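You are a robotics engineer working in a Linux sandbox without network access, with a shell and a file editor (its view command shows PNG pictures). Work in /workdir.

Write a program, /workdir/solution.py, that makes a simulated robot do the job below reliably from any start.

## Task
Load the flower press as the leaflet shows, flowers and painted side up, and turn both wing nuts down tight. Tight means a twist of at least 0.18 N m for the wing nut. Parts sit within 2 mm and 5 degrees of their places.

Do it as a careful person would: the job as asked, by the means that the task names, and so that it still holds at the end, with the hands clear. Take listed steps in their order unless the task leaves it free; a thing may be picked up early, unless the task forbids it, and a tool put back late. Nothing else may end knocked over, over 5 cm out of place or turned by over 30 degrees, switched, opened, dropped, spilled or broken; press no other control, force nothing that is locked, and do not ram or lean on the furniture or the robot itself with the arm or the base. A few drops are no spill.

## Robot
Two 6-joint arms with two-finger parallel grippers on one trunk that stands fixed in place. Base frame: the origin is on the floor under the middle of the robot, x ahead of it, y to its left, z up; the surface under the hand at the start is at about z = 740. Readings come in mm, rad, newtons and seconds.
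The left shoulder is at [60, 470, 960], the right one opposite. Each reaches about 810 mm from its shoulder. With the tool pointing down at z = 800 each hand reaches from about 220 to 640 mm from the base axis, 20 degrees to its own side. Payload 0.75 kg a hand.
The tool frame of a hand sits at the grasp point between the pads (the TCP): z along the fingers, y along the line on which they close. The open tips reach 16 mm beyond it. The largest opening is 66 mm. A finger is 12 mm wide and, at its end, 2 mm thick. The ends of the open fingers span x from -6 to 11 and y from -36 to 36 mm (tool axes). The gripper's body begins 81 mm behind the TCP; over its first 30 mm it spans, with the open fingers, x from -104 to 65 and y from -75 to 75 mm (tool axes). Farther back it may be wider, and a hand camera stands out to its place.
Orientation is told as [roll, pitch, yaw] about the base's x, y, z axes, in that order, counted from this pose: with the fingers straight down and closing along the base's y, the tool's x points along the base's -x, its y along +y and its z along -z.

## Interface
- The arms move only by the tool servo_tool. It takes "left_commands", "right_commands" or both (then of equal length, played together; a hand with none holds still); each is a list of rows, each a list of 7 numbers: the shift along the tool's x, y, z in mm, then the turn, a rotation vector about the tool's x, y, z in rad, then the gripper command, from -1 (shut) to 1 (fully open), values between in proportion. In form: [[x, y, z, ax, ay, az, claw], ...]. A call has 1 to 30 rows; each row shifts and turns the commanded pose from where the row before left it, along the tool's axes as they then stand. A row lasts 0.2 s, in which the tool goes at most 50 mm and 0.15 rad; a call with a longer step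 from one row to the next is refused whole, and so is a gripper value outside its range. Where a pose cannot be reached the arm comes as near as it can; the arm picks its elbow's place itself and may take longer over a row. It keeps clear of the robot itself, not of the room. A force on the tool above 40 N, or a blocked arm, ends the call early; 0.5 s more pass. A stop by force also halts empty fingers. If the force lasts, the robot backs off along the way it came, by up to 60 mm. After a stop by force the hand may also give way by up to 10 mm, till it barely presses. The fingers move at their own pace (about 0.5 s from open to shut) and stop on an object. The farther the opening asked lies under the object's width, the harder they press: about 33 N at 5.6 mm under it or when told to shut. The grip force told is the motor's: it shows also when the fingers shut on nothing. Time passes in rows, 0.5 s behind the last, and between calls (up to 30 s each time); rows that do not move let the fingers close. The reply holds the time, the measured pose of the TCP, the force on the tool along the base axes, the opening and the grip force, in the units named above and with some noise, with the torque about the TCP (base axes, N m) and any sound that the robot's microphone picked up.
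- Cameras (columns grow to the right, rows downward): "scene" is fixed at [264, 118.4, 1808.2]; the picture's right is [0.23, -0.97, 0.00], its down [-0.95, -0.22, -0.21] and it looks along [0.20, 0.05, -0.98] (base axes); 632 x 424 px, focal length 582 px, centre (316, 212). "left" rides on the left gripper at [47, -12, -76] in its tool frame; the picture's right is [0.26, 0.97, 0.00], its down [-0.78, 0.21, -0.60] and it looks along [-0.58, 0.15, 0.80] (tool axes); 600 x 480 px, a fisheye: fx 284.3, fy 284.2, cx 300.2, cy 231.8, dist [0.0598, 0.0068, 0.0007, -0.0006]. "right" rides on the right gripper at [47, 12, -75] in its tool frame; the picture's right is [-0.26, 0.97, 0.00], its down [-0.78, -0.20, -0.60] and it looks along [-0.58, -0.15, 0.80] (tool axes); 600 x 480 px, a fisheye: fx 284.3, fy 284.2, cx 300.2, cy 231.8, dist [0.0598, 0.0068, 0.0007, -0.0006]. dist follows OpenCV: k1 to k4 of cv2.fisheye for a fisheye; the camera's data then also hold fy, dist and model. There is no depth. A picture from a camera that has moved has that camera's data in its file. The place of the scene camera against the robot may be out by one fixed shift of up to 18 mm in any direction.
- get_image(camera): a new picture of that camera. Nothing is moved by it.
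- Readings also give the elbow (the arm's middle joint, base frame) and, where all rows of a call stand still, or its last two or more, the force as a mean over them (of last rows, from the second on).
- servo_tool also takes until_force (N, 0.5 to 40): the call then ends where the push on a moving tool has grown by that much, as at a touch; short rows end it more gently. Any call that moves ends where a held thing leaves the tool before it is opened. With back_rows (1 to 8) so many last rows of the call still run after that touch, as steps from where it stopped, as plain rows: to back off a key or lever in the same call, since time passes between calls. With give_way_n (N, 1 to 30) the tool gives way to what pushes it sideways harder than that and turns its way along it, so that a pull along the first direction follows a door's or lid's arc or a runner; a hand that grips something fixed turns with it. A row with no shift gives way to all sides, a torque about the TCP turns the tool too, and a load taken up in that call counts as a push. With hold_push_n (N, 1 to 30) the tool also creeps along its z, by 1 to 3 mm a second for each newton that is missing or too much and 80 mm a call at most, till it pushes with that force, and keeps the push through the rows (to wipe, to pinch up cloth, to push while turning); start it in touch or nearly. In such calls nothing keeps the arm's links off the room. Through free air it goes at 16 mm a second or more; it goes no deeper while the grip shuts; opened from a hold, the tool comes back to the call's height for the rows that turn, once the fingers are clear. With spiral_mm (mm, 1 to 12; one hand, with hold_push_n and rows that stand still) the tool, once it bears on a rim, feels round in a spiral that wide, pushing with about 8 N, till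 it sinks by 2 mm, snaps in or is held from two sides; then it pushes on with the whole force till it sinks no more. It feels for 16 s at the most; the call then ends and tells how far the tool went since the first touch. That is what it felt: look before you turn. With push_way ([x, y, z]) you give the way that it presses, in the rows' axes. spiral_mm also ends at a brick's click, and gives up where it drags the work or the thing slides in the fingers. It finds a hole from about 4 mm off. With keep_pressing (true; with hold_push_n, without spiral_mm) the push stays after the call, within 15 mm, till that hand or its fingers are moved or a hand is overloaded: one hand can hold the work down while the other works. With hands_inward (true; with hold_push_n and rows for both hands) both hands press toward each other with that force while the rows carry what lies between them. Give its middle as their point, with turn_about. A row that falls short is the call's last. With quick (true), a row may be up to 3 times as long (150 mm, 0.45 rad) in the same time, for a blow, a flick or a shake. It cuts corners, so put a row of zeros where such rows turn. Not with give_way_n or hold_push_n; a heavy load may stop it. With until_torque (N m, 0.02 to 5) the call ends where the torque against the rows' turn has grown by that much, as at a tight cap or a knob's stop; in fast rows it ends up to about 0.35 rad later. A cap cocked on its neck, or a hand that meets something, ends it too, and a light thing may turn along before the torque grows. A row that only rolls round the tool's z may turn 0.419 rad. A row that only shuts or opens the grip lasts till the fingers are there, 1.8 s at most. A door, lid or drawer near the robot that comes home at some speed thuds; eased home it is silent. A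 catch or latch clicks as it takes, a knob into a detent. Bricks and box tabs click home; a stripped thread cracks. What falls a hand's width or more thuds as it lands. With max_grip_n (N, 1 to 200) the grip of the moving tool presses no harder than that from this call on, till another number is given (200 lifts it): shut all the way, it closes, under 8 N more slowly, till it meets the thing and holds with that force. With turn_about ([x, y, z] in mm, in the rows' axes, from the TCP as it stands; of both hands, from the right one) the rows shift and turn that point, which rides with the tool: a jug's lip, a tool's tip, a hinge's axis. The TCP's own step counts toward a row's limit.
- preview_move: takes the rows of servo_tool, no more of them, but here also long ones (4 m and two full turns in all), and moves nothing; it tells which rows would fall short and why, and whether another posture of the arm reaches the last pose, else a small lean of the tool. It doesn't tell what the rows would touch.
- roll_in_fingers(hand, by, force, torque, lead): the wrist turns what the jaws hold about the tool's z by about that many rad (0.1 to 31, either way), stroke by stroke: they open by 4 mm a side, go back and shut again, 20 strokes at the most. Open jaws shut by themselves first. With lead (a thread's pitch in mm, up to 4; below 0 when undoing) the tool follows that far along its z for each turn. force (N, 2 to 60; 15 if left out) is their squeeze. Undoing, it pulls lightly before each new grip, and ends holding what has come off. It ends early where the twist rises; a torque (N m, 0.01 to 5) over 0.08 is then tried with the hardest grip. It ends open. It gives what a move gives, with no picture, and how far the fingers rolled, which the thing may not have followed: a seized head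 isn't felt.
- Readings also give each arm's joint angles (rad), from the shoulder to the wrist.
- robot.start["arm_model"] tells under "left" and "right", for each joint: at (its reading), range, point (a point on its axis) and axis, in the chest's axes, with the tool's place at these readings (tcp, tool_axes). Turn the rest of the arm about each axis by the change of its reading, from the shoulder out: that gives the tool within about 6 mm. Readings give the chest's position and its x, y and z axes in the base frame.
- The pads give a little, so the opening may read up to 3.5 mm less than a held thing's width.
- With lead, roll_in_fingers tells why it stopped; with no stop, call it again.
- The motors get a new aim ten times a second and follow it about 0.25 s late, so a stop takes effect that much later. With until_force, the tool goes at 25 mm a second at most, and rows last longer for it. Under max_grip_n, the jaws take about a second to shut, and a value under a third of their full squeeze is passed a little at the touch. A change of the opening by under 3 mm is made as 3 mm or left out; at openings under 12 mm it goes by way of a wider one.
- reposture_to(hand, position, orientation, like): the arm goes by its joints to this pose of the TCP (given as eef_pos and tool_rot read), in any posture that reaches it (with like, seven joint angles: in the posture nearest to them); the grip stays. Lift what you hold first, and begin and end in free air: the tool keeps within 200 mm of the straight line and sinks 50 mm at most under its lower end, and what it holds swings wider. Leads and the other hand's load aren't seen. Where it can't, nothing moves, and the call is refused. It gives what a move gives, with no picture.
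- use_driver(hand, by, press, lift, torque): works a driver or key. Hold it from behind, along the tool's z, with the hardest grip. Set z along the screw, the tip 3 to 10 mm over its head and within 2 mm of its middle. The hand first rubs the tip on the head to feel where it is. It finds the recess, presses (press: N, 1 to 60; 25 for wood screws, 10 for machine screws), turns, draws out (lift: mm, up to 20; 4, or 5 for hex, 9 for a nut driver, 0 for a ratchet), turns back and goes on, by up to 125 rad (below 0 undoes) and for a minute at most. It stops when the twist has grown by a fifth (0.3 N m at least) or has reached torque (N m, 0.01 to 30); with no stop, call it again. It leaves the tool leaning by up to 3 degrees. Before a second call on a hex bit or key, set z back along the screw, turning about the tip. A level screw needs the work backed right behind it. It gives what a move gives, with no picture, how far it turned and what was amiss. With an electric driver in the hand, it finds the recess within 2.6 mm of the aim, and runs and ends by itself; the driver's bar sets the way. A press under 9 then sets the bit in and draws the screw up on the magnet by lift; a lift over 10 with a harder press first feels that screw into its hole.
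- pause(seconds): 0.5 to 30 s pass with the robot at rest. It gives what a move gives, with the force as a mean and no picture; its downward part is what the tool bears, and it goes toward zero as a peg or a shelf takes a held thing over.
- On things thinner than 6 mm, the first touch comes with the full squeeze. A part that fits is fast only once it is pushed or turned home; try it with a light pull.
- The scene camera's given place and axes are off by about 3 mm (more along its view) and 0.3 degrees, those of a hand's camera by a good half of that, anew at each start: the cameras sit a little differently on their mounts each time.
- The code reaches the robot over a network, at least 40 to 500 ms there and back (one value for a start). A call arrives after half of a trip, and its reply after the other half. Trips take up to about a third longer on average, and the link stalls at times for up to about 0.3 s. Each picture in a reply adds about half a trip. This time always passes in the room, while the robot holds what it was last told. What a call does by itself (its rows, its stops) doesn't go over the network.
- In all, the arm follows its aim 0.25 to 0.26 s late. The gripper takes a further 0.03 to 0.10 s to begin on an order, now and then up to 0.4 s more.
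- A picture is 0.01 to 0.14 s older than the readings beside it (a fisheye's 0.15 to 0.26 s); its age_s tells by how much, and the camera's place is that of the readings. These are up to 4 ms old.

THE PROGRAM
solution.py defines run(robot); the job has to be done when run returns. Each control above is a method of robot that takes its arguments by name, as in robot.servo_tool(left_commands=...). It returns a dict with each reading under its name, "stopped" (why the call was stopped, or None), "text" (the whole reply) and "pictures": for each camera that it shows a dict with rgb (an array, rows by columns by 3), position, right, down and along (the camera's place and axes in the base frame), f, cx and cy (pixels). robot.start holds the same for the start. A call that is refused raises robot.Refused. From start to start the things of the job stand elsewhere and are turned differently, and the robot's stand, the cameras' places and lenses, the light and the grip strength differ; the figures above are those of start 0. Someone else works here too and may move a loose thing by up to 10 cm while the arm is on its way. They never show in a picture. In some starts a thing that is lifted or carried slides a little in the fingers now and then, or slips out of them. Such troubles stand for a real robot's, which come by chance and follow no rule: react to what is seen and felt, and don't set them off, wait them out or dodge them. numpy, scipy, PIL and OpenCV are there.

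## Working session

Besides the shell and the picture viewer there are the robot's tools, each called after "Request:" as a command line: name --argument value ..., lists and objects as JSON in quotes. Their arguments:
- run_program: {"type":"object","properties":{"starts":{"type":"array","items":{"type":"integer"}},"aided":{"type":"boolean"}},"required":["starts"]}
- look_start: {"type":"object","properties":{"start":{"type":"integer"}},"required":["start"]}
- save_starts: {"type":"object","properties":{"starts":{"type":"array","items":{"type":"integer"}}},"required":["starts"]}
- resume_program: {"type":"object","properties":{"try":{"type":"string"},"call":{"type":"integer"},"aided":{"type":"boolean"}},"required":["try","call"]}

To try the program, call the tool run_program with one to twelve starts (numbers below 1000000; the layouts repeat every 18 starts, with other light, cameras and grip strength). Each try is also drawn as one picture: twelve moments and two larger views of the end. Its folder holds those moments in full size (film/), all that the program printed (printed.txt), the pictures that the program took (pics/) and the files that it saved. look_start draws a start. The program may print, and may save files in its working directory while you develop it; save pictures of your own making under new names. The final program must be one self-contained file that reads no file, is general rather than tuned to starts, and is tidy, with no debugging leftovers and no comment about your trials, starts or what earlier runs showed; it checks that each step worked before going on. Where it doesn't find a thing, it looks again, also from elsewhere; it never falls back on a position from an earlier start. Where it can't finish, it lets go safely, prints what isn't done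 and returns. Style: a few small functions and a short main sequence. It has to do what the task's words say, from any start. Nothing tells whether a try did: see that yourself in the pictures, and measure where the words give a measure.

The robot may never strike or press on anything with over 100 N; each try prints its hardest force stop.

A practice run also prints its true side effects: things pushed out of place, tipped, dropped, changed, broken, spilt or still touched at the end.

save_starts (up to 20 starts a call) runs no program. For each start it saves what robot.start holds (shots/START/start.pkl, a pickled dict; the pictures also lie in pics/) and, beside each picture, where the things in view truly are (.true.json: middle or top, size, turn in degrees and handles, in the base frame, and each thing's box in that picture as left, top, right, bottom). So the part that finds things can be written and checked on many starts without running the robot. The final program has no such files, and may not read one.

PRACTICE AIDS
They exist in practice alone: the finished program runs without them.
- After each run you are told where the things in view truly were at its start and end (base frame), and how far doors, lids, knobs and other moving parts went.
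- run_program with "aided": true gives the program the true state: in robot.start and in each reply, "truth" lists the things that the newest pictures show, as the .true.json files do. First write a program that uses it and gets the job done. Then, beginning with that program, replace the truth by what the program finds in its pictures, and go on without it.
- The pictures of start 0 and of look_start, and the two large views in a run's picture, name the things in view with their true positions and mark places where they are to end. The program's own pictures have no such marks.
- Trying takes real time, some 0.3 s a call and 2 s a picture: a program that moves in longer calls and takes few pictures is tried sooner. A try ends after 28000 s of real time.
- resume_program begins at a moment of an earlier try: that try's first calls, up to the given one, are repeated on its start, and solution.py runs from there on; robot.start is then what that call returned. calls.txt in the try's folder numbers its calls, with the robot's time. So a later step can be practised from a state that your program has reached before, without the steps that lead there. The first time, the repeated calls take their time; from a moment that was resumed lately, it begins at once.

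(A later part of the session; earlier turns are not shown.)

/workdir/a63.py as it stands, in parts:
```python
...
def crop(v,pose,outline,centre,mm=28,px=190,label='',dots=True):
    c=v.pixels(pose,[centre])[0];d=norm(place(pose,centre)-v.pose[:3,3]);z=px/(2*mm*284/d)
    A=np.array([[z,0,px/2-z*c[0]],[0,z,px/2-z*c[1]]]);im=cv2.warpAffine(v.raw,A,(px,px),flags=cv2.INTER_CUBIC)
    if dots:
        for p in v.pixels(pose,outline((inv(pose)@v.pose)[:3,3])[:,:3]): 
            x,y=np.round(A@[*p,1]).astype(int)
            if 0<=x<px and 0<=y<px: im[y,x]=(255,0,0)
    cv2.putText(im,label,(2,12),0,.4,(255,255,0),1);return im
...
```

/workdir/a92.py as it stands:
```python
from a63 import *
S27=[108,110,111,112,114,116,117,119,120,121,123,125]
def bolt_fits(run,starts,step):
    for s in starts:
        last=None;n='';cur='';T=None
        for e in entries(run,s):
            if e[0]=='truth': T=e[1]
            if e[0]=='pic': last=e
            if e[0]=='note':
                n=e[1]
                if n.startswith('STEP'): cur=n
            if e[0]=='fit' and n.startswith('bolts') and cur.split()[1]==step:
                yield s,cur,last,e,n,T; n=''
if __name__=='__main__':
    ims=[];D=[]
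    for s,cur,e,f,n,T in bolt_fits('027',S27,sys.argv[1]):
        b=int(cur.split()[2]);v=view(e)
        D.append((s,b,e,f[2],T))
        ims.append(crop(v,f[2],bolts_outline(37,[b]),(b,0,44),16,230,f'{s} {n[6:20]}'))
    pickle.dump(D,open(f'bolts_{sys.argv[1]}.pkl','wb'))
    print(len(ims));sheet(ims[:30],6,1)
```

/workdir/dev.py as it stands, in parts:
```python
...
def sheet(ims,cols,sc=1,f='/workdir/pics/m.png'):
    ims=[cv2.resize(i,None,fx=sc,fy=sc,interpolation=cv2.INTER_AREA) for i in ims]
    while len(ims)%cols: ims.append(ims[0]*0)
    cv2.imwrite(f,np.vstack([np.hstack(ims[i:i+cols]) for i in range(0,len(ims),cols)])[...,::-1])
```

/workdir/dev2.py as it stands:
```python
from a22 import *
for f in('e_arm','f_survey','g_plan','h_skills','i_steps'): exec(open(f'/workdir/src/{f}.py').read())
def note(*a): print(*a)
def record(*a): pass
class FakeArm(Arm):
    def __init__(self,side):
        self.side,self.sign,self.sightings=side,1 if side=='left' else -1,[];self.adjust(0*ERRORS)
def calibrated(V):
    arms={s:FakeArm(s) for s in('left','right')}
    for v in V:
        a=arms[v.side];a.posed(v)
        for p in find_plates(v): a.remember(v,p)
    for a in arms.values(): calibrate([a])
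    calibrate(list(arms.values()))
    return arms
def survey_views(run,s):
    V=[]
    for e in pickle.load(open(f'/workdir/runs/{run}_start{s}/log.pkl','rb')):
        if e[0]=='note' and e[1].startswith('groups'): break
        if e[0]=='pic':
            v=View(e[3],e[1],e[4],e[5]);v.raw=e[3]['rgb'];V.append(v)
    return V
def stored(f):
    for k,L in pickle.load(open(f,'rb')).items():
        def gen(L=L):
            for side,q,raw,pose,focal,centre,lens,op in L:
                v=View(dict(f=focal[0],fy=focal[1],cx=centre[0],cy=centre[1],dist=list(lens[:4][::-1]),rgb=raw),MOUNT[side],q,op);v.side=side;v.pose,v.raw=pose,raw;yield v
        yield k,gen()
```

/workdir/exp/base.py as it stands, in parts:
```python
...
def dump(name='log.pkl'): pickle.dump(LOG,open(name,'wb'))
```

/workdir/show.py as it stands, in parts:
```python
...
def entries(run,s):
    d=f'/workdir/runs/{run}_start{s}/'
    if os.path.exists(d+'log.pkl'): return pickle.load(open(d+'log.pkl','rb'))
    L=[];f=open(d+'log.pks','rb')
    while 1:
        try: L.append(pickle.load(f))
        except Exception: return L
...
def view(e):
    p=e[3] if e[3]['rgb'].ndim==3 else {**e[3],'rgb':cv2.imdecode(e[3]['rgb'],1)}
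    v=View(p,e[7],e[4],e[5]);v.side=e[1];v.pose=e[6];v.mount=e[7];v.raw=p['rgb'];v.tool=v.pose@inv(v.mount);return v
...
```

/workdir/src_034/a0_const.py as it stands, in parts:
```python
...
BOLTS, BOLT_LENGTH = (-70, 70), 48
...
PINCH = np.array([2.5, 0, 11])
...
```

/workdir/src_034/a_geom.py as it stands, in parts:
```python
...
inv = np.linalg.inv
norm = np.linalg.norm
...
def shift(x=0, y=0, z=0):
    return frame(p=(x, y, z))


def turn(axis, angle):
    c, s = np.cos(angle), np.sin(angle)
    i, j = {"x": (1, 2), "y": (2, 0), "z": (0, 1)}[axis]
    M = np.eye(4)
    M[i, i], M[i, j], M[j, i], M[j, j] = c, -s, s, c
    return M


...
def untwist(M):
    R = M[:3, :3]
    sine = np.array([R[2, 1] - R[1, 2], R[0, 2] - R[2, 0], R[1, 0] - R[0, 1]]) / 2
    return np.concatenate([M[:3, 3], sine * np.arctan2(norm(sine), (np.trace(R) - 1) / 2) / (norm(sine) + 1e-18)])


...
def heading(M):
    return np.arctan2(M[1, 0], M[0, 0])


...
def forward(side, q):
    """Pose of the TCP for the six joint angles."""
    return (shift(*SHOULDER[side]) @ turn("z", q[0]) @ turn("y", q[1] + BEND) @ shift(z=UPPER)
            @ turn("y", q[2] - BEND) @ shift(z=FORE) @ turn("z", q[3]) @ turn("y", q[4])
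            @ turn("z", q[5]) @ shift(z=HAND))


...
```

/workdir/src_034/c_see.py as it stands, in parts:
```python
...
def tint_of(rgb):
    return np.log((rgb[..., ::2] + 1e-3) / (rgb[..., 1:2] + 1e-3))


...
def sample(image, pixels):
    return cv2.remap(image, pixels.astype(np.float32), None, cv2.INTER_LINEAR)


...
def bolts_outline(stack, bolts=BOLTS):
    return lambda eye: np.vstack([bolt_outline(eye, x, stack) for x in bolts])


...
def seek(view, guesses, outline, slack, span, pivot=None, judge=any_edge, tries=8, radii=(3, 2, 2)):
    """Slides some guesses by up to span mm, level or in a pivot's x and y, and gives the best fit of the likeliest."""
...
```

```bash
cd /workdir && cat > a148.py <<'E'
from a92 import *
import re
D=pickle.load(open('ins.pkl','rb'))
rows=[]
for i,c in enumerate(D):
    if c['step']!='add_washer': continue
    N=[e[1] for e in c['ev'] if e[0]=='note']
    if not any(n.startswith('lined') for n in N): continue
    g=lambda p:[n for n in N if n.startswith(p)]
    num=lambda n:[float(x) for x in re.findall(r'-?\d+\.\d*',n)]
    q=None
    for e in c['ev']:
        if e[0]=='pic': last=e
        if e[0]=='note' and e[1].startswith('lined'): q=last[4];side=last[1];pose=last[6];break
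    ih=[num(n) for n in g('in hand')]
    M=forward(side,q)
    rows.append((side,round(q[5],2),i,c['bolt'],'tilt %.0f'%np.degrees(np.arccos(-M[2,2])),'camdir %.0f'%np.degrees(heading(M)),q.round(2),'hover',ih[1][:2],round(ih[1][4]),[num(n)[0] for n in g('SUNK')],len(g('seated')),[n[8:30] for n in g('TROUBLE')]))
for r in sorted(rows,key=lambda r:r[:2]): print(*r)
E
python a148.py; cat a63.py | head -40
```

```text
left -2.0 120 -70 tilt 4 camdir -132 [-1.17  0.94  0.83 -0.06  1.36 -2.  ] hover [-0.41, 0.65] 86 [2.5] 0 ['the washer is not in t']
left -1.97 62 -70 tilt 2 camdir -133 [-1.16  1.01  0.7  -0.03  1.44 -1.97] hover [0.14, 0.11] -17 [-0.59, -0.2] 0 ['the washer is not in t']
left -1.97 112 -70 tilt 2 camdir -134 [-1.16  1.02  0.7  -0.02  1.45 -1.97] hover [-0.34, 0.47] 31 [6.05] 1 []
left -1.97 139 -70 tilt 3 camdir -133 [-1.17  0.98  0.79 -0.05  1.35 -1.97] hover [-0.38, 1.06] 77 [-0.5] 0 ['the washer is not in t']
left -1.96 67 -70 tilt 3 camdir -135 [-1.17  1.02  0.69 -0.04  1.4  -1.96] hover [-0.01, -0.02] -2 [6.49] 1 []
left -1.92 121 -70 tilt 5 camdir -136 [-1.17  0.89  0.95 -0.08  1.3  -1.92] hover [-0.16, -0.18] 24 [5.3] 1 []
left -1.91 75 -70 tilt 2 camdir -138 [-1.18  1.    0.72 -0.02  1.44 -1.91] hover [-0.11, -0.02] -3 [-1.12, 1.48, 2.06] 0 ['the washer did not go ']
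left -1.89 25 -70 tilt 2 camdir -139 [-1.18  1.    0.73 -0.02  1.43 -1.89] hover [-0.02, -0.16] -5 [-0.84, 4.22] 2 []
left -1.86 92 -70 tilt 5 camdir -138 [-1.15  0.98  0.79 -0.09  1.37 -1.86] hover [-0.31, 0.68] 80 [3.25, 3.56] 1 []
left 0.02 174 -70 tilt 10 camdir 110 [-1.19  0.9   0.94  0.    1.13  0.02] hover [0.11, 0.11] -2 [5.16] 1 []
left 0.14 116 -70 tilt 10 camdir 104 [-1.19  0.91  0.9  -0.03  1.16  0.14] hover [0.04, 0.1] 14 [0.17, 6.56] 1 []
left 0.28 88 -70 tilt 11 camdir 98 [-1.17  0.88  0.95 -0.08  1.13  0.28] hover [0.08, -0.08] 6 [5.51] 1 []
left 0.29 108 -70 tilt 1 camdir 97 [-1.16  0.9   0.91  0.    1.34  0.29] hover [-0.47, 0.3] 80 [0.47, 6.34] 1 []
left 0.32 58 -70 tilt 1 camdir 94 [-1.17  0.86  1.    0.    1.3   0.32] hover [-0.1, -0.01] 13 [6.4] 1 []
left 0.33 89 70 tilt 0 camdir 98 [-1.1   0.56  1.58 -0.01  1.    0.33] hover [0.04, -0.05] -6 [0.15, 6.6] 1 []
left 0.34 35 70 tilt 2 camdir 96 [-1.12  0.56  1.57  0.02  1.03  0.34] hover [-0.1, -0.01] 4 [4.16] 1 []
left 0.35 100 -70 tilt 3 camdir 91 [-1.2   0.79  1.15  0.01  1.25  0.35] hover [-0.78, -0.09] 100 [3.47, 6.72] 1 []
left 0.36 44 -70 tilt 9 camdir 95 [-1.16  0.87  0.98 -0.09  1.15  0.36] hover [0.01, 0.07] 3 [5.89] 1 []
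left 0.36 125 -70 tilt 1 camdir 91 [-1.2   0.81  1.08  0.    1.25  0.36] hover [-0.37, 0.12] 58 [6.07] 1 []
left 0.36 175 70 tilt 1 camdir 95 [-1.11  0.57  1.56  0.01  1.01  0.36] hover [0.0, -0.04] -17 [6.55] 1 []
left 0.44 1 70 tilt 1 camdir 91 [-1.1   0.51  1.66  0.    1.    0.44] hover [0.02, 0.12] -3 [6.58] 1 []
left 0.44 97 70 tilt 2 camdir 94 [-1.08  0.54  1.59 -0.03  1.03  0.44] hover [0.04, 0.01] -4 [6.37] 1 []
left 0.44 135 70 tilt 2 camdir 91 [-1.11  0.52  1.64  0.01  1.01  0.44] hover [0.02, 0.01] -6 [0.59, 7.86] 1 []
left 0.45 39 -70 tilt 13 camdir 91 [-1.16  0.86  0.98 -0.13  1.11  0.45] hover [0.09, -0.34] 4 [5.17] 1 []
left 0.45 178 -70 tilt 13 camdir 91 [-1.15  0.85  1.01 -0.13  1.1   0.45] hover [0.05, 0.05] 7 [5.64] 1 []
left 0.46 16 -70 tilt 7 camdir 87 [-1.18  0.88  0.97 -0.05  1.19  0.46] hover [0.05, -0.0] 6 [1.78, 6.05] 1 []
left 0.47 101 70 tilt 2 camdir 91 [-1.07  0.4   1.86  0.02  0.92  0.47] hover [-0.05, 0.02] -23 [3.06, 6.21] 1 []
left 0.48 5 70 tilt 2 camdir 93 [-1.07  0.56  1.57 -0.04  1.02  0.48] hover [0.05, -0.07] 0 [6.21] 1 []
left 0.48 64 70 tilt 3 camdir 92 [-1.06  0.55  1.58 -0.01  1.06  0.48] hover [-0.04, -0.03] -2 [6.33] 1 []
left 0.49 71 -70 tilt 8 camdir 86 [-1.17  0.85  1.01 -0.07  1.16  0.49] hover [0.25, 0.13] -26 [6.02] 1 []
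left 0.49 126 70 tilt 2 camdir 90 [-1.07  0.43  1.79  0.01  0.95  0.49] hover [-0.05, 0.03] -28 [1.72, 6.29] 1 []
left 0.49 170 -70 tilt 7 camdir 86 [-1.17  0.86  1.01 -0.06  1.16  0.49] hover [0.04, 0.08] 3 [6.55] 1 []
left 0.5 76 -70 tilt 8 camdir 86 [-1.17  0.87  0.98 -0.07  1.17  0.5 ] hover [0.04, 0.01] 1 [6.62] 1 []
left 0.51 13 70 tilt 1 camdir 88 [-1.09  0.54  1.59  0.02  1.    0.51] hover [0.07, -0.03] -6 [6.14] 1 []
left 0.51 109 70 tilt 9 camdir 96 [-1.02  0.38  1.89 -0.11  0.73  0.51] hover [-0.01, 0.01] 5 [4.34] 1 []
left 0.53 72 70 tilt 3 camdir 87 [-1.08  0.55  1.59  0.01  1.06  0.53] hover [0.07, -0.03] -1 [6.85] 1 []
left 0.53 81 70 tilt 1 camdir 89 [-1.07  0.54  1.59 -0.03  1.02  0.53] hover [-0.06, 0.23] 19 [6.39] 1 []
left 0.54 77 70 tilt 3 camdir 86 [-1.09  0.55  1.57  0.02  1.07  0.54] hover [-0.1, -0.25] 10 [-0.15, 7.91] 1 []
left 0.54 160 70 tilt 2 camdir 87 [-1.08  0.54  1.6  -0.01  0.96  0.54] hover [-0.36, 0.45] 37 [6.7] 1 []
left 0.55 17 70 tilt 1 camdir 88 [-1.07  0.54  1.61 -0.01  1.    0.55] hover [-0.08, 0.27] -22 [4.99] 1 []
left 0.58 93 70 tilt 2 camdir 88 [-1.04  0.56  1.56 -0.04  1.04  0.58] hover [0.02, -0.16] 8 [4.0] 1 []
left 0.59 59 70 tilt 9 camdir 93 [-1.01  0.37  1.91 -0.13  0.73  0.59] hover [0.02, 0.01] 1 [5.53] 1 []
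left 0.6 117 70 tilt 10 camdir 89 [-1.05  0.48  1.72 -0.11  0.78  0.6 ] hover [-0.02, -0.14] 1 [5.96] 1 []
left 0.61 68 70 tilt 11 camdir 90 [-1.04  0.46  1.74 -0.12  0.77  0.61] hover [-0.02, 0.1] 2 [-0.26, 7.15] 1 []
left 0.65 40 70 tilt 13 camdir 91 [-1.03  0.46  1.74 -0.18  0.77  0.65] hover [0.04, 0.25] -7 [5.51] 1 []
left 0.67 26 70 tilt 8 camdir 86 [-1.04  0.47  1.75 -0.11  0.82  0.67] hover [-0.03, 0.09] -2 [2.39, 2.37, 2.83] 0 ['the washer did not go ']
left 0.67 27 70 tilt 7 camdir 86 [-1.04  0.47  1.73 -0.1   0.83  0.67] hover [-0.01, 0.03] 0 [5.65] 1 []
left 0.68 171 70 tilt 7 camdir 86 [-1.04  0.46  1.75 -0.11  0.83  0.68] hover [-0.03, 0.1] 1 [4.84] 1 []
left 1.77 113 70 tilt 1 camdir 17 [-1.07  0.53  1.63  0.02  0.99  1.77] hover [0.06, 0.15] -3 [6.14] 1 []
left 1.8 179 70 tilt 3 camdir 16 [-1.08  0.51  1.63 -0.02  0.96  1.8 ] hover [0.04, -0.11] -12 [6.82] 1 []
left 1.83 34 -70 tilt 3 camdir 6 [-1.21  1.03  0.67  0.04  1.41  1.83] hover [0.01, 0.15] -1 [6.98] 1 []
left 1.87 104 -70 tilt 3 camdir 4 [-1.21  0.96  0.79 -0.01  1.34  1.87] hover [-0.39, 0.3] 55 [6.74] 1 []
left 1.88 43 -70 tilt 1 camdir 5 [-1.18  1.    0.7  -0.02  1.43  1.88] hover [-0.09, -0.09] -7 [0.54, 1.85, 5.54] 3 ['the washer does not li']
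left 1.89 52 -70 tilt 3 camdir 2 [-1.21  0.96  0.8  -0.01  1.34  1.89] hover [-0.02, 0.02] 2 [7.02] 1 []
left 1.89 129 -70 tilt 3 camdir 2 [-1.22  0.96  0.79 -0.    1.34  1.89] hover [-0.39, 0.2] 68 [0.11, 2.51] 0 ['the washer is not in t']
left 1.9 134 -70 tilt 1 camdir 1 [-1.23  0.96  0.8   0.02  1.39  1.9 ] hover [0.05, -0.07] -3 [4.36] 1 []
left 1.91 0 -70 tilt 1 camdir 1 [-1.22  0.95  0.84  0.01  1.37  1.91] hover [-0.38, -0.09] 54 [6.5] 1 []
left 1.91 96 -70 tilt 2 camdir 3 [-1.18  1.04  0.62 -0.03  1.48  1.91] hover [0.16, 0.14] -26 [4.28] 1 []
left 1.91 140 -70 tilt 2 camdir 3 [-1.19  0.97  0.79 -0.03  1.35  1.91] hover [0.07, 0.09] -1 [5.75] 1 []
right -1.98 131 70 tilt 4 camdir 2 [ 1.19  1.12  0.44  0.05  1.62 -1.98] hover [0.51, -0.05] 3 [-14.33, -9.99, 6.43] 1 []
right -0.48 63 -70 tilt 4 camdir -86 [ 1.12  0.54  1.58 -0.09  0.99 -0.48] hover [-0.08, -0.0] 8 [5.66] 1 []
right -0.44 4 -70 tilt 1 camdir -92 [ 1.08  0.55  1.59 -0.03  1.   -0.44] hover [-0.44, -0.51] 63 [0.48, 4.98] 1 []
right -0.07 122 70 tilt 7 camdir -106 [ 1.21  0.95  0.81  0.    1.26 -0.07] hover [0.84, 0.61] 50 [5.82] 1 []
right 0.46 47 70 tilt 12 camdir -131 [ 1.26  0.87  0.95 -0.15  1.16  0.46] hover [1.29, -0.0] 23 [6.24] 1 []
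right 0.47 105 70 tilt 9 camdir -135 [ 1.22  0.87  0.99 -0.09  1.15  0.47] hover [0.01, -0.02] -6 [4.24] 1 []
right 0.78 53 70 tilt 9 camdir -152 [ 1.23  0.89  0.95 -0.12  1.2   0.78] hover [-0.02, -0.03] 4 [5.91] 1 []
right 1.74 84 -70 tilt 8 camdir 148 [ 1.08  0.37  1.91 -0.16  0.91  1.74] hover [0.06, 0.3] -11 [4.01] 1 []
right 1.78 150 -70 tilt 11 camdir 152 [ 1.18  0.51  1.67 -0.21  1.03  1.78] hover [0.04, -0.2] -2 [6.47] 1 []
right 1.85 12 -70 tilt 2 camdir 135 [1.07 0.53 1.62 0.02 0.95 1.85] hover [-0.0, -0.14] -3 [5.9] 1 []
right 1.85 80 -70 tilt 1 camdir 136 [1.08 0.52 1.64 0.   0.97 1.85] hover [0.12, 0.1] -17 [-0.37, 5.9] 1 []
right 1.86 8 -70 tilt 3 camdir 138 [ 1.11  0.51  1.68 -0.03  1.01  1.86] hover [-0.06, -0.15] -50 [4.62] 1 []
right 1.86 149 -70 tilt 2 camdir 137 [ 1.1   0.49  1.69 -0.02  0.99  1.86] hover [-0.4, 0.0] 59 [-0.11, 2.98, 3.5] 3 ['the washer does not li']
right 1.87 130 -70 tilt 1 camdir 134 [1.08 0.55 1.57 0.02 1.03 1.87] hover [-0.61, -0.58] 88 [0.07, 2.77, 3.62] 2 []
right 1.88 159 -70 tilt 2 camdir 135 [ 1.08  0.51  1.65 -0.01  0.95  1.88] hover [-0.49, -0.17] 56 [-0.03, 4.0] 1 []
right 1.91 85 70 tilt 3 camdir 133 [1.11 0.71 1.29 0.05 1.15 1.91] hover [-0.57, -0.31] 71 [-0.0, 6.33] 2 []
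right 1.95 9 70 tilt 2 camdir 138 [1.21 0.93 0.87 0.   1.37 1.95] hover [0.08, 0.09] -6 [0.51, 7.94] 1 []
right 1.95 153 70 tilt 2 camdir 138 [ 1.22  0.95  0.83 -0.01  1.4   1.95] hover [-0.52, -0.01] 37 [0.68, 2.66, 2.69] 0 ['the washer did not go ']
from show import *
def fits(run,starts,prefix):
    """(start, view, pose, note, truth) of the fits whose note begins so"""
    for s in starts:
        last=None;n=None
        for e in entries(run,s):
            if e[0]=='truth': T=e[1]
            if e[0]=='pic': last=e
            if e[0]=='note': n=e[1]
            if e[0]=='fit' and n.startswith(prefix): yield s,last,e,n,T
def crop(v,pose,outline,centre,mm=28,px=190,label='',dots=True):
    c=v.pixels(pose,[centre])[0];d=norm(place(pose,centre)-v.pose[:3,3]);z=px/(2*mm*284/d)
    A=np.array([[z,0,px/2-z*c[0]],[0,z,px/2-z*c[1]]]);im=cv2.warpAffine(v.raw,A,(px,px),flags=cv2.INTER_CUBIC)
    if dots:
        for p in v.pixels(pose,outline((inv(pose)@v.pose)[:3,3])[:,:3]): 
            x,y=np.round(A@[*p,1]).astype(int)
            if 0<=x<px and 0<=y<px: im[y,x]=(255,0,0)
    cv2.putText(im,label,(2,12),0,.4,(255,255,0),1);return im
ALL=[0,1,2,4,5,6,7,10,14]
if __name__=='__main__':
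    import re
    ims=[]
    for s,e,f,n,T in fits('026',ALL,sys.argv[1]):
        m=float(re.search(r'\] (\d\.\d+)',n).group(1))
        if eval(sys.argv[2]): ims.append(crop(view(e),f[2],OUTLINES[f[1]],(0,0,9 if f[1]=='nut' else 0),28 if f[1]=='nut' else 16,200,f'{s} {m}'))
    print(len(ims));sheet(ims[:42],7,1)
```

```bash
cd /workdir && cat show.py | head -40 && cat > a149.py <<'E'
from a92 import *
import re
D=pickle.load(open('ins.pkl','rb'))
def ih(v,tool,held):
    pinch=tool@shift(*PINCH)
    pose,_,m=seek(v,[tool@held],washer_outline,(2,1,.4,.02,.1,.02),4,pinch)
    pose=pose@turn('z',-heading(inv(tool@held)@pose))
    return untwist(inv(pinch)@pose@inv(held)@shift(*PINCH))*(1,1,1,1e3,1e3,1e3),m
for i,c in enumerate(D):
    if c['step']!='add_washer': continue
    held=None;out=[];k=0
    ev=c['ev']
    for j,e in enumerate(ev):
        if e[0]=='pic': last=e
        if e[0]=='note' and e[1].startswith('in hand'):
            k+=1
            f=[x for x in ev[:j] if x[0]=='fit'][-1][2]
            tool=last[6]@inv(last[7])
            if k==1: held=inv(tool)@f
            if k==2:
                d,m=ih(view(last),tool,held);out.append(f'12mm {d[[0,1,4]].round(2)} {m:.2f}');break
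        if e[0]=='note' and e[1].startswith('bolts') and held is not None:
            tool=last[6]@inv(last[7]);d,m=ih(view(last),tool,held);out.append(f'45mm {d[[0,1,4]].round(2)} {m:.2f}')
    print(i,*out)
E
python a149.py
```

```text
"""show.py RUN START 'note prefix' nth count [crop x0 y0 x1 y1 scale cols]: pictures (with the fits made on them) after the nth such note"""
from dev2 import *
import os
def entries(run,s):
    d=f'/workdir/runs/{run}_start{s}/'
    if os.path.exists(d+'log.pkl'): return pickle.load(open(d+'log.pkl','rb'))
    L=[];f=open(d+'log.pks','rb')
    while 1:
        try: L.append(pickle.load(f))
        except Exception: return L
def shots(L,prefix,nth=0):
    i=[k for k,e in enumerate(L) if e[0]=='note' and e[1].startswith(prefix)][nth] if prefix else 0
    out=[];T=None
    for e in L[i:]:
        if e[0]=='truth': T=e[1:]
        if e[0]=='pic': out.append([e+(T,),[]])
        if e[0]=='fit' and out: out[-1][1].append(e[1:])
    return out
def view(e):
    p=e[3] if e[3]['rgb'].ndim==3 else {**e[3],'rgb':cv2.imdecode(e[3]['rgb'],1)}
    v=View(p,e[7],e[4],e[5]);v.side=e[1];v.pose=e[6];v.mount=e[7];v.raw=p['rgb'];v.tool=v.pose@inv(v.mount);return v
def outline_of(k): return OUTLINES[k] if isinstance(k,str) else press_outline(k)
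if __name__=='__main__':
    a=sys.argv;S=shots(entries(a[1],a[2]),a[3],int(a[4]))
    idx=eval(a[5]);idx=range(idx) if isinstance(idx,int) else idx
    x0,y0,x1,y1,sc,cols=[float(x) for x in a[6:]] or (0,0,600,480,.7,3)
    ims=[]
    for k in idx:
        e,F=S[k];im=draw(view(e),[('',p,outline_of(kk)) for kk,p in F],max(sc,1));z=max(sc,1)
        im=im[int(y0*z):int(y1*z),int(x0*z):int(x1*z)].copy();cv2.putText(im,str(k),(3,16),0,.6,(255,255,0),2);ims.append(im)
    sheet(ims,int(cols),min(sc,1))
0 45mm [ -0.    -0.55 -45.59] 0.64 12mm [-0.37 -0.04 49.95] 0.67
1 45mm [0.01 0.26 2.99] 0.83 12mm [ 0.02  0.12 -1.28] 0.76
4 45mm [ 0.06  0.08 -3.19] 0.83 12mm [-0.44 -0.51 64.59] 0.67
5 45mm [ 0.04 -0.07 21.78] 0.83 12mm [ 0.04 -0.06  2.03] 0.65
8 45mm [  0.    -0.23 -37.13] 0.65 12mm [ -0.07  -0.15 -49.29] 0.63
9 45mm [0.06 0.06 2.53] 0.80 12mm [ 0.08  0.08 -6.85] 0.72
12 45mm [ 0.05 -0.12  3.05] 0.68 12mm [-0.58 -0.32 87.01] 0.63
13 45mm [ 0.11  0.03 -1.74] 0.83 12mm [ 0.07 -0.02 -6.2 ] 0.78
16 45mm [  0.06   0.07 -11.38] 0.79 12mm [ 0.06 -0.02  4.48] 0.72
17 45mm [-0.02  0.31 -1.21] 0.83 12mm [-0.21  0.34 -2.16] 0.66
25 45mm [ 0.03 -0.23 -6.73] 0.83 12mm [-0.02 -0.12 -3.44] 0.68
26 45mm [0.03 0.09 8.97] 0.83 12mm [-0.02  0.    0.27] 0.76
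27 45mm [0.01 0.05 7.89] 0.83 12mm [-0.    0.03 -1.43] 0.80
34 45mm [  0.05  -0.14 -20.19] 0.70 12mm [ 0.01  0.15 -2.05] 0.59
35 45mm [-0.04 -0.08 14.73] 0.83 12mm [-0.09 -0.    2.84] 0.72
39 45mm [ 0.07 -0.37 -7.53] 0.80 12mm [ 0.08 -0.34  4.13] 0.82
40 45mm [0.1  0.08 7.96] 0.80 12mm [ 0.03  0.21 -3.45] 0.82
43 45mm [ -0.16  -0.07 -15.96] 0.64 12mm [-0.05 -0.11 -6.51] 0.68
44 45mm [ 0.02 -0.01  5.27] 0.79 12mm [0.   0.1  2.57] 0.79
45
46
47 45mm [ 1.13  0.46 53.5 ] 0.65 12mm [ 1.28  0.02 20.88] 0.69
52 45mm [ -0.01  -0.02 -10.25] 0.72 12mm [-0.45  0.22 73.05] 0.70
53 45mm [ 0.01 -0.07  2.57] 0.74 12mm [-0.01 -0.03  3.53] 0.67
58 45mm [ 0.01 -0.05  4.43] 0.68 12mm [-0.09 -0.02 11.56] 0.60
59 45mm [ 0.03  0.01 10.04] 0.83 12mm [0.01 0.01 1.32] 0.83
62 45mm [  0.23   0.1  -25.4 ] 0.80 12mm [  0.14   0.1  -16.31] 0.70
63 45mm [-0.06  0.06 10.28] 0.80 12mm [-0.09  0.08  9.64] 0.76
64 45mm [ 0.   -0.02  1.84] 0.83 12mm [-0.06  0.03 -8.72] 0.65
67 45mm [ 0.04  0.04 -8.17] 0.83 12mm [-0.07  0.01  6.73] 0.67
68 45mm [-0.01 -0.14 19.38] 0.79 12mm [-0.03  0.09  4.02] 0.79
71 45mm [  0.23   0.09 -32.74] 0.82 12mm [  0.26   0.12 -25.55] 0.75
72 45mm [ 0.09 -0.02  1.97] 0.83 12mm [ 0.02 -0.2  11.06] 0.76
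75 45mm [-0.06 -0.22 18.42] 0.82 12mm [-0.08 -0.02 -5.47] 0.67
76 45mm [ 0.05  0.02 -7.75] 0.78 12mm [0.04 0.01 1.  ] 0.76
77 45mm [-0.01 -0.07  8.25] 0.82 12mm [-0.11 -0.25 12.05] 0.76
80 45mm [ 0.15  0.19 -9.01] 0.63 12mm [  0.2    0.21 -20.55] 0.67
81 45mm [ 0.17 -0.01 12.45] 0.82 12mm [0.07 0.05 2.51] 0.73
84 45mm [  0.12   0.35 -17.2 ] 0.77 12mm [  0.07   0.28 -10.79] 0.70
85 45mm [ 0.06 -0.06  5.06] 0.82 12mm [-0.56 -0.3  70.68] 0.71
88 45mm [ 0.04 -0.11  1.78] 0.80 12mm [ 0.08 -0.08  7.48] 0.76
89 45mm [ 0.03 -0.06  9.08] 0.83 12mm [ 0.07 -0.1  -6.28] 0.63
92 45mm [ 0.17  0.39 21.55] 0.82 12mm [-0.29  0.47 63.19] 0.60
93 45mm [ 0.06  0.02 -7.14] 0.83 12mm [ 0.03 -0.16  6.42] 0.80
96 45mm [ -0.1   -0.02 -10.32] 0.62 12mm [  0.16   0.14 -25.14] 0.72
97 45mm [ 0.05  0.11 13.26] 0.82 12mm [ 0.04  0.02 -3.23] 0.76
100 45mm [-0.02 -0.02  4.93] 0.57 12mm [-0.77 -0.08 98.41] 0.67
101 45mm [-0.02 -0.03 -6.55] 0.82 12mm [ -0.12   0.06 -16.57] 0.71
104 45mm [  0.01   0.05 -31.26] 0.67 12mm [  0.01   0.08 -15.62] 0.65
105 45mm [ 0.04 -0.1  -4.92] 0.74 12mm [ 0.02 -0.02 -6.06] 0.76
108 45mm [-0.02 -0.03 12.34] 0.62 12mm [-0.47  0.17 80.39] 0.62
109 45mm [-0.06  0.23 14.05] 0.83 12mm [-0.01  0.01  4.71] 0.80
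112 45mm [  0.25   0.35 -23.46] 0.83 12mm [-0.2   0.31 15.5 ] 0.62
113 45mm [ 0.03  0.14 -9.1 ] 0.71 12mm [0.   0.04 5.62] 0.65
116 45mm [ 0.07  0.16 -7.43] 0.74 12mm [ 0.04  0.11 13.29] 0.70
117 45mm [-0.04 -0.23  6.57] 0.72 12mm [-0.02 -0.14  0.17] 0.79
120 45mm [ 0.19  0.23 21.34] 0.80 12mm [-0.41  0.65 88.37] 0.67
121 45mm [-0.05 -0.11 -1.23] 0.80 12mm [-0.19 -0.02 26.82] 0.65
122 45mm [ 0.82  0.39 55.8 ] 0.73 12mm [ 0.71  0.42 51.46] 0.65
125 45mm [  0.07  -0.27 -18.01] 0.56 12mm [-0.37  0.11 60.06] 0.63
126 45mm [ 0.02 -0.12 19.39] 0.82 12mm [ -0.05   0.02 -21.79] 0.65
129 45mm [  0.04  -0.07 -32.53] 0.66 12mm [-0.39  0.2  67.98] 0.64
130 45mm [0.07 0.02 3.81] 0.73 12mm [-0.63 -0.57 87.89] 0.73
131 45mm [  0.68   0.19 -26.48] 0.73 12mm [ 0.53 -0.04  1.13] 0.69
134 45mm [ -0.01  -0.14 -33.25] 0.65 12mm [ 0.05 -0.09 -1.13] 0.70
135 45mm [0.03 0.06 1.22] 0.83 12mm [ 0.05  0.03 -7.47] 0.78
138 45mm [0.1  0.09 4.24] 0.82
139 45mm [  0.02   0.01 -15.53] 0.80 12mm [-0.36  1.02 73.65] 0.62
140 45mm [ -0.11   0.08 -26.61] 0.61 12mm [0.05 0.09 1.88] 0.61
141
142
143
144
145
146
147
148
149 45mm [ 0.11  0.23 16.4 ] 0.73 12mm [  0.06   0.15 -17.03] 0.71
150 45mm [ 0.06 -0.16 -2.06] 0.73 12mm [ 0.06 -0.22 -4.7 ] 0.71
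151
152
153 45mm [-0.1   0.01  2.57] 0.83 12mm [-0.52 -0.   36.92] 0.72
154
155
156
157
158
159 45mm [  0.1    0.01 -19.33] 0.59 12mm [-0.44 -0.2  56.76] 0.62
160 45mm [  0.22   0.1  -18.11] 0.83 12mm [ 0.05  0.1  -9.03] 0.64
170 45mm [0.03 0.04 0.48] 0.78 12mm [0.04 0.08 3.38] 0.78
171 45mm [-0.03  0.15 11.45] 0.83 12mm [-0.03  0.1   1.49] 0.83
174 45mm [-0.02 -0.01 11.59] 0.71 12mm [ 0.12  0.12 -1.37] 0.76
175 45mm [-0.01 -0.06  2.31] 0.82 12mm [ -0.05   0.1  -23.7 ] 0.76
178 45mm [ 0.03  0.05 -9.39] 0.77 12mm [0.05 0.05 7.41] 0.73
179 45mm [  0.01  -0.29 -24.95] 0.72 12mm [-0.12 -0.32  1.69] 0.63
```

```bash
cd /workdir && cat a146.py && cat > a150.py <<'E'
from a92 import *
import os
D=[]
for run in('030','032','034'):
  for d in sorted(os.listdir('runs')):
    if not d.startswith(run): continue
    s=int(d.split('start')[1]);cur='';rough=None;n=''
    for e in entries(run,s):
        if e[0]=='pic': last=e
        if e[0]=='note':
            n=e[1]
            if n.startswith('STEP'): cur=n
            if D and D[-1]['run']==run and D[-1]['s']==s and n.startswith(('SUNK','TROUBLE')) and D[-1]['cur']==cur: D[-1]['after'].append(n[:40])
        if e[0]=='fit' and n.startswith('press'): rough=e[2];rn=n;n=''
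        if e[0]=='fit' and n.startswith('bolts'):
            if cur.split()[1] in('add_layer','add_washer'): D.append(dict(run=run,s=s,cur=cur,pic=last,rough=rough,rn=rn,stack=e[1],pose=e[2],n=n,after=[]))
            n=''
pickle.dump(D,open('boltfits.pkl','wb'));print(len(D))
E
python a150.py
```

```text
from a92 import *
S=shots(entries('034',167),'STEP add_layer pad',4)
e,F=S[0];v=view(e);ims=[]
for kind,p in F:
    for b in BOLTS: ims.append(crop(v,p,bolts_outline(kind,[b]),(b,0,38),22,330,f'{b}'))
for b in BOLTS: ims.append(crop(v,F[0][1],None,(b,0,38),22,330,f'{b}',False))
print(len(F),v.pose[:3,3])
sheet(ims,6,.8)
375
```

```bash
cd /workdir && cat > a151.py <<'E'
from a92 import *
D=pickle.load(open('boltfits.pkl','rb'))
R=[]
for i,c in enumerate(D):
    v=view(c['pic']);rough=c['rough'];pair=c['cur'].split()[1]=='add_layer'
    bolts=BOLTS if pair else [int(c['cur'].split()[2])]
    outline=bolts_outline(c['stack'],bolts)
    def go(stages):
        pose=rough
        for span,yaws in stages:
            guesses=[pose@turn('z',y) for y in yaws] if pair else [pose]
            pose,_,m=seek(v,guesses,outline,(.5,.5,.1,.001,.001,.008 if pair else .001),span,judge=outer_edge,tries=1)
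        return pose,m
    Y=np.arange(-3,4)*.006;F=(1.5,(-.004,0,.004))
    res=[go([(s,Y),F]) for s in(8,4,2.5)]
    R.append(res)
    d=[untwist(inv(rough)@p)[:2] for p,m in res]
    if max(norm(d[0]-d[1]),norm(d[0]-d[2]))>.6 or res[0][1]<.5 or norm(d[0])>3:
        print(i,c['run'],c['s'],c['cur'].split()[1:3],c['stack'],c['rn'][-4:],*[f'{x.round(1)} {m:.2f}' for x,(p,m) in zip(d,res)],c['after'][:2],flush=True)
pickle.dump(R,open('boltres.pkl','wb'))
E
time python a151.py
```

```text
19 030 127 ['add_washer', '70'] 37 0.55 [-3.2  0.9] 0.73 [-3.2  0.8] 0.71 [-3.2  0.8] 0.71 ['SUNK washer [6.21] 0.015 [1.1, -3.7, -1.']
23 030 129 ['add_layer', 'violet'] 11 0.44 [ 4.8 -0.9] 0.67 [ 4.8 -0.9] 0.66 [ 3.8 -1.3] 0.50 ['SUNK violet [3.04 3.51] 0.015 [-2.9, 3.4']
26 030 129 ['add_layer', 'pad'] 21 0.48 [ 3.8 -0.9] 0.77 [ 3.8 -0.9] 0.74 [ 3.8 -0.9] 0.74 ['SUNK pad [6.04 6.79] 0.015 [-0.1, 1.6, -']
58 030 133 ['add_washer', '-70'] 37 0.65 [ 2.  -0.6] 0.35 [ 2.  -0.6] 0.35 [ 1.9 -0.5] 0.31 ['SUNK washer [-0.84] 0.015 [-9.6, 21.0, 1', 'SUNK washer [4.22] 0.026 [6.2, -14.4, 8.']
67 030 135 ['add_layer', 'pad'] 21 0.61 [ 4.8 -0.6] 0.78 [ 4.8 -0.6] 0.77 [-0.9  0.5] 0.62 ['SUNK pad [-1.35 -2.89] 0.015 [-0.1, -1.9', 'SUNK pad [-1.5  -2.88] 0.026 [-4.0, 10.8']
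128 032 146 ['add_washer', '-70'] 37  0.6 [-0.1 -0.4] 0.45 [-0.1 -0.5] 0.45 [-0.2 -0.4] 0.42 ['SUNK washer [-0.59] 0.015 [-2.9, 6.6, -0', 'SUNK washer [-0.2] 0.026 [1.5, -2.5, 4.4']
140 032 148 ['add_washer', '70'] 37 0.67 [ 1.9 -0.7] 0.41 [ 1.8 -0.8] 0.42 [ 1.5 -0.9] 0.68 ['SUNK washer [-0.26] 0.015 [-1.3, 4.0, 0.', 'SUNK washer [7.15] 0.026 [-4.4, 5.6, -2.']
159 032 151 ['add_washer', '-70'] 37 0.56 [-0.6  0.3] 0.35 [-0.6  0.3] 0.40 [-0.3  0.2] 0.55 ['SUNK washer [-1.12] 0.015 [-7.6, 17.5, -', 'SUNK washer [1.48] 0.026 [-1.2, 2.3, 1.3']
201 032 156 ['add_washer', '70'] 37 0.62 [-3.6  0.6] 0.63 [-3.6  0.6] 0.63 [-3.6  0.6] 0.63 ['SUNK washer [4.] 0.015 [0.3, 0.3, -0.4]']
215 032 159 ['add_layer', 'violet'] 11 0.56 [ 3.  -0.6] 0.86 [ 3.  -0.6] 0.83 [ 3.  -0.6] 0.83 ['TROUBLE the violet did not come up']
317 034 163 ['add_washer', '-70'] 37 0.77 [-0.8 -0.2] 0.30 [-0.8 -0.2] 0.30 [-0.5 -0.1] 0.41 ['TROUBLE the bolts do not show as they sh']
326 034 165 ['add_layer', 'pad'] 21 0.73 [2.9 0.8] 0.68 [2.9 0.9] 0.68 [2.9 0.9] 0.67 ['SUNK pad [5.92 7.18] 0.015 [2.3, -2.1, -']
329 034 165 ['add_washer', '-70'] 37 0.71 [ 0.9 -1.2] 0.41 [ 0.9 -1.2] 0.42 [ 0.8 -1.2] 0.40 ['SUNK washer [6.47] 0.015 [4.7, 11.3, -1.']
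337 034 167 ['add_layer', 'pad'] 21 0.72 [-6.   0.1] 0.46 [ 0.  -0.8] 0.66 [-0.  -0.8] 0.66 ['TROUBLE the bolts do not show as they sh']
338 034 167 ['add_layer', 'pad'] 21 0.73 [-6.4 -0. ] 0.63 [ 0.3 -0.8] 0.72 [ 0.3 -0.8] 0.75 ['SUNK pad [-1.02 -0.98] 0.015 [-1.9, 1.0,', 'SUNK pad [-0.7  -0.64] 0.026 [-3.5, 6.8,']
339 034 167 ['add_layer', 'pad'] 21 0.68 [-6.9  0.5] 0.59 [ 0.7 -0.8] 0.75 [ 0.7 -0.8] 0.77 ['SUNK pad [-1.32 -0.73] 0.015 [-2.4, 4.4,', 'SUNK pad [-1.16 -0.71] 0.026 [-2.4, 5.0,']
340 034 167 ['add_layer', 'pad'] 21  0.7 [-6.4  0.2] 0.65 [ 0.2 -0.8] 0.69 [ 0.2 -0.8] 0.69 ['SUNK pad [-0.71 -0.84] 0.015 [0.0, -0.6,', 'SUNK pad [-0.86 -0.81] 0.026 [-5.9, 9.9,']
real	0m41.318s
user	0m39.690s
sys	0m0.539s
```

```bash
cd /workdir && cat > a152.py <<'E'
from a92 import *
D=pickle.load(open('boltfits.pkl','rb'));R=pickle.load(open('boltres.pkl','rb'))
ims=[];ims2=[]
for i in(58,128,140,159,317,329):
    c=D[i];v=view(c['pic']);b=int(c['cur'].split()[2])
    ims.append(crop(v,R[i][0][0],bolts_outline(37,[b]),(b,0,44),10,280,f'{i} {R[i][0][1]:.2f}'))
    ims2.append(crop(v,R[i][0][0],None,(b,0,44),10,280,f'{i}',False))
sheet(ims+ims2,6,1)
print(np.percentile([max(m for p,m in r) for c,r in zip(D,R) if c['cur'].split()[1]=='add_washer'],[0,5,10,25,50]))
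E
python a152.py
```

```text
[0.35 0.53 0.57 0.63 0.68]
```

View /workdir/pics/m.png

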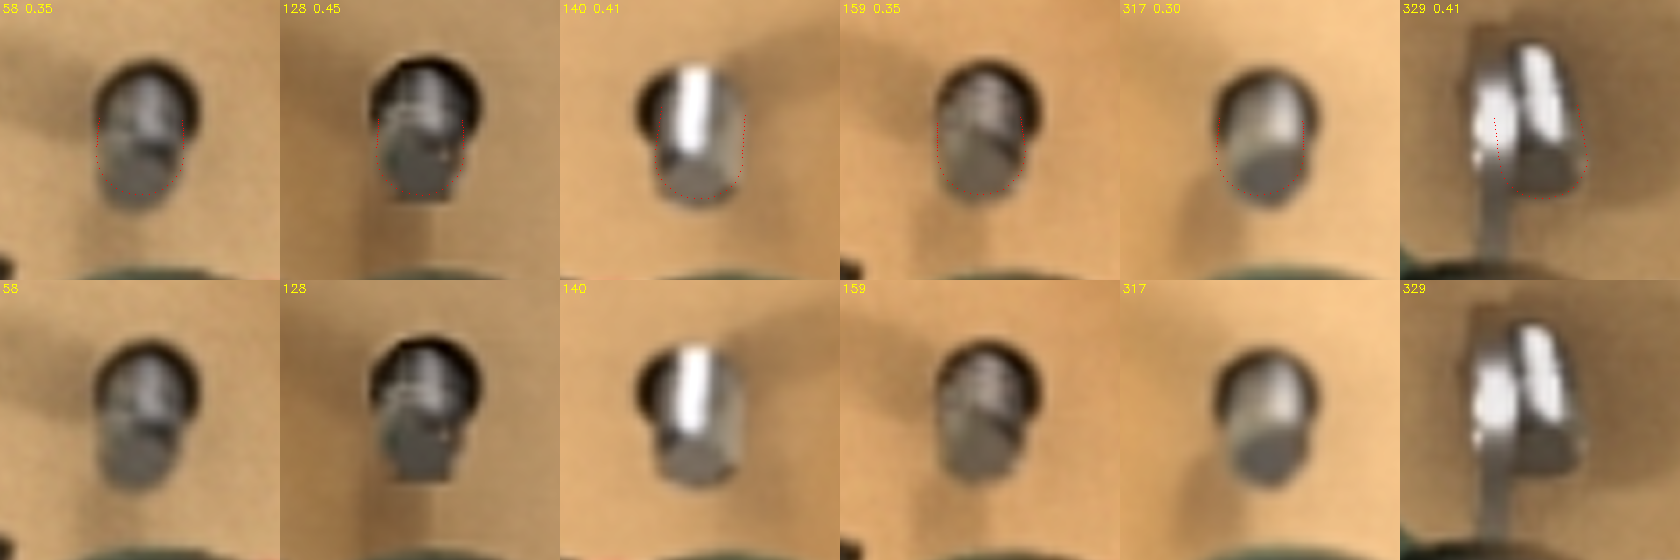

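```bash
cd /workdir && cat > a153.py <<'E'
from a92 import *
D=pickle.load(open('boltfits.pkl','rb'));R=pickle.load(open('boltres.pkl','rb'))
def oe(far):
    def f(view,spots,across):
        ground,outer,inner=(tint_of(sample(view.rgb,spots+k*across)) for k in (far,2,-2))
        return np.exp(-np.square(norm(outer-ground,axis=2)/.15))-np.exp(-np.square(norm(inner-ground,axis=2)/.15))
    return f
out=[]
for i,c in enumerate(D):
    v=view(c['pic']);rough=c['rough'];pair=c['cur'].split()[1]=='add_layer'
    bolts=BOLTS if pair else [int(c['cur'].split()[2])]
    outline=bolts_outline(c['stack'],bolts)
    def go(stages,judge):
        pose=rough
        for span,yaws,tries in stages:
            guesses=[pose@turn('z',y) for y in yaws] if pair else [pose]
            pose,_,m=seek(v,guesses,outline,(.5,.5,.1,.001,.001,.008 if pair else .001),span,judge=judge,tries=tries)
        return pose,m
    Y=np.arange(-3,4)*.006;F=(-.004,0,.004)
    def best(judge,tries): return max((go([(s,Y,1),(1.5,F,tries)],judge) for s in(8,2.5)),key=lambda r:r[1]-norm((r[0]-rough)[:2,3])/40)
    res=[R[i][0],best(oe(12),1),best(oe(8),1),best(oe(12),6),best(oe(8),4)]
    out.append(res)
    d=[untwist(inv(rough)@p)[:2] for p,m in res]
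    if max(norm(d[0]-x) for x in d)>.45:
        print(i,c['run'],c['s'],c['cur'].split()[1:3],c['stack'],*[f'{x.round(1)} {m:.2f}' for x,(p,m) in zip(d,res)],[a[5:24] for a in c['after'][:1]],flush=True)
pickle.dump(out,open('boltres2.pkl','wb'))
for k in range(5): print(k,np.percentile([r[k][1] for c,r in zip(D,out) if c['cur'].split()[1]=='add_washer'],[0,5,10,25,50]),np.percentile([r[k][1] for c,r in zip(D,out) if c['cur'].split()[1]!='add_washer'],[0,5,10,25,50]))
E
time python a153.py
```

```text
24 030 129 ['add_layer', 'pad'] 14 [-0.2  0.5] 0.60 [-0.2  0.5] 0.60 [-0.2  0.5] 0.59 [-0.2  0.1] 0.62 [-0.2  0. ] 0.63 ['pad [4.93 5.62] 0.0']
58 030 133 ['add_washer', '-70'] 37 [ 2.  -0.6] 0.35 [ 2.  -0.6] 0.35 [ 2.7 -1.2] 0.72 [ 2.6 -1.1] 0.60 [ 2.8 -1.2] 0.73 ['washer [-0.84] 0.01']
128 032 146 ['add_washer', '-70'] 37 [-0.1 -0.4] 0.45 [-0.1 -0.4] 0.45 [ 0.4 -0.7] 0.65 [ 0.3 -0.5] 0.68 [ 0.4 -0.7] 0.65 ['washer [-0.59] 0.01']
140 032 148 ['add_washer', '70'] 37 [ 1.9 -0.7] 0.41 [ 1.5 -0.9] 0.68 [ 1.1 -0.9] 0.69 [ 1.1 -0.8] 0.71 [ 1.1 -0.8] 0.71 ['washer [-0.26] 0.01']
159 032 151 ['add_washer', '-70'] 37 [-0.6  0.3] 0.35 [-0.3  0.2] 0.55 [-0. -0.] 0.70 [-0. -0.] 0.70 [-0.1 -0.1] 0.71 ['washer [-1.12] 0.01']
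196 032 156 ['add_layer', 'pad'] 14 [-0.3 -0.6] 0.54 [-0.3 -0.6] 0.54 [-0.3 -0.7] 0.55 [-0.3 -0.6] 0.55 [-0.3 -1.1] 0.58 ['pad [8.78 8.77] 0.0']
317 034 163 ['add_washer', '-70'] 37 [-0.8 -0.2] 0.30 [-0.5 -0.1] 0.41 [ 0. -0.] 0.62 [-0.1  0.1] 0.65 [-0.1  0.1] 0.67 ['LE the bolts do not']
329 034 165 ['add_washer', '-70'] 37 [ 0.9 -1.2] 0.41 [ 0.9 -1.2] 0.41 [-0.5 -0.2] 0.45 [-0.2 -0. ] 0.51 [-0.3  0.1] 0.48 ['washer [6.47] 0.015']
337 034 167 ['add_layer', 'pad'] 21 [-6.   0.1] 0.46 [-0.  -0.8] 0.66 [ 0.1 -0.8] 0.67 [ 0.  -0.8] 0.67 [ 0.  -0.8] 0.67 ['LE the bolts do not']
338 034 167 ['add_layer', 'pad'] 21 [-6.4 -0. ] 0.63 [ 0.3 -0.8] 0.75 [ 0.3 -0.8] 0.74 [ 0.3 -0.8] 0.75 [ 0.3 -0.8] 0.75 ['pad [-1.02 -0.98] 0']
339 034 167 ['add_layer', 'pad'] 21 [-6.9  0.5] 0.59 [ 0.7 -0.8] 0.77 [ 0.7 -0.8] 0.77 [ 0.8 -0.9] 0.78 [ 0.7 -0.9] 0.77 ['pad [-1.32 -0.73] 0']
340 034 167 ['add_layer', 'pad'] 21 [-6.4  0.2] 0.65 [ 0.2 -0.8] 0.69 [ 0.2 -0.8] 0.68 [ 0.2 -0.8] 0.69 [ 0.2 -0.8] 0.69 ['pad [-0.71 -0.84] 0']
0 [0.3  0.41 0.54 0.63 0.67] [0.46 0.59 0.64 0.68 0.74]
1 [0.35 0.53 0.57 0.63 0.67] [0.54 0.6  0.64 0.69 0.75]
2 [0.45 0.57 0.58 0.65 0.68] [0.55 0.61 0.64 0.69 0.75]
3 [0.51 0.62 0.65 0.67 0.69] [0.55 0.62 0.66 0.7  0.76]
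4 [0.48 0.61 0.64 0.66 0.69] [0.56 0.62 0.65 0.7  0.75]
real	2m10.430s
user	2m2.158s
sys	0m1.029s
```

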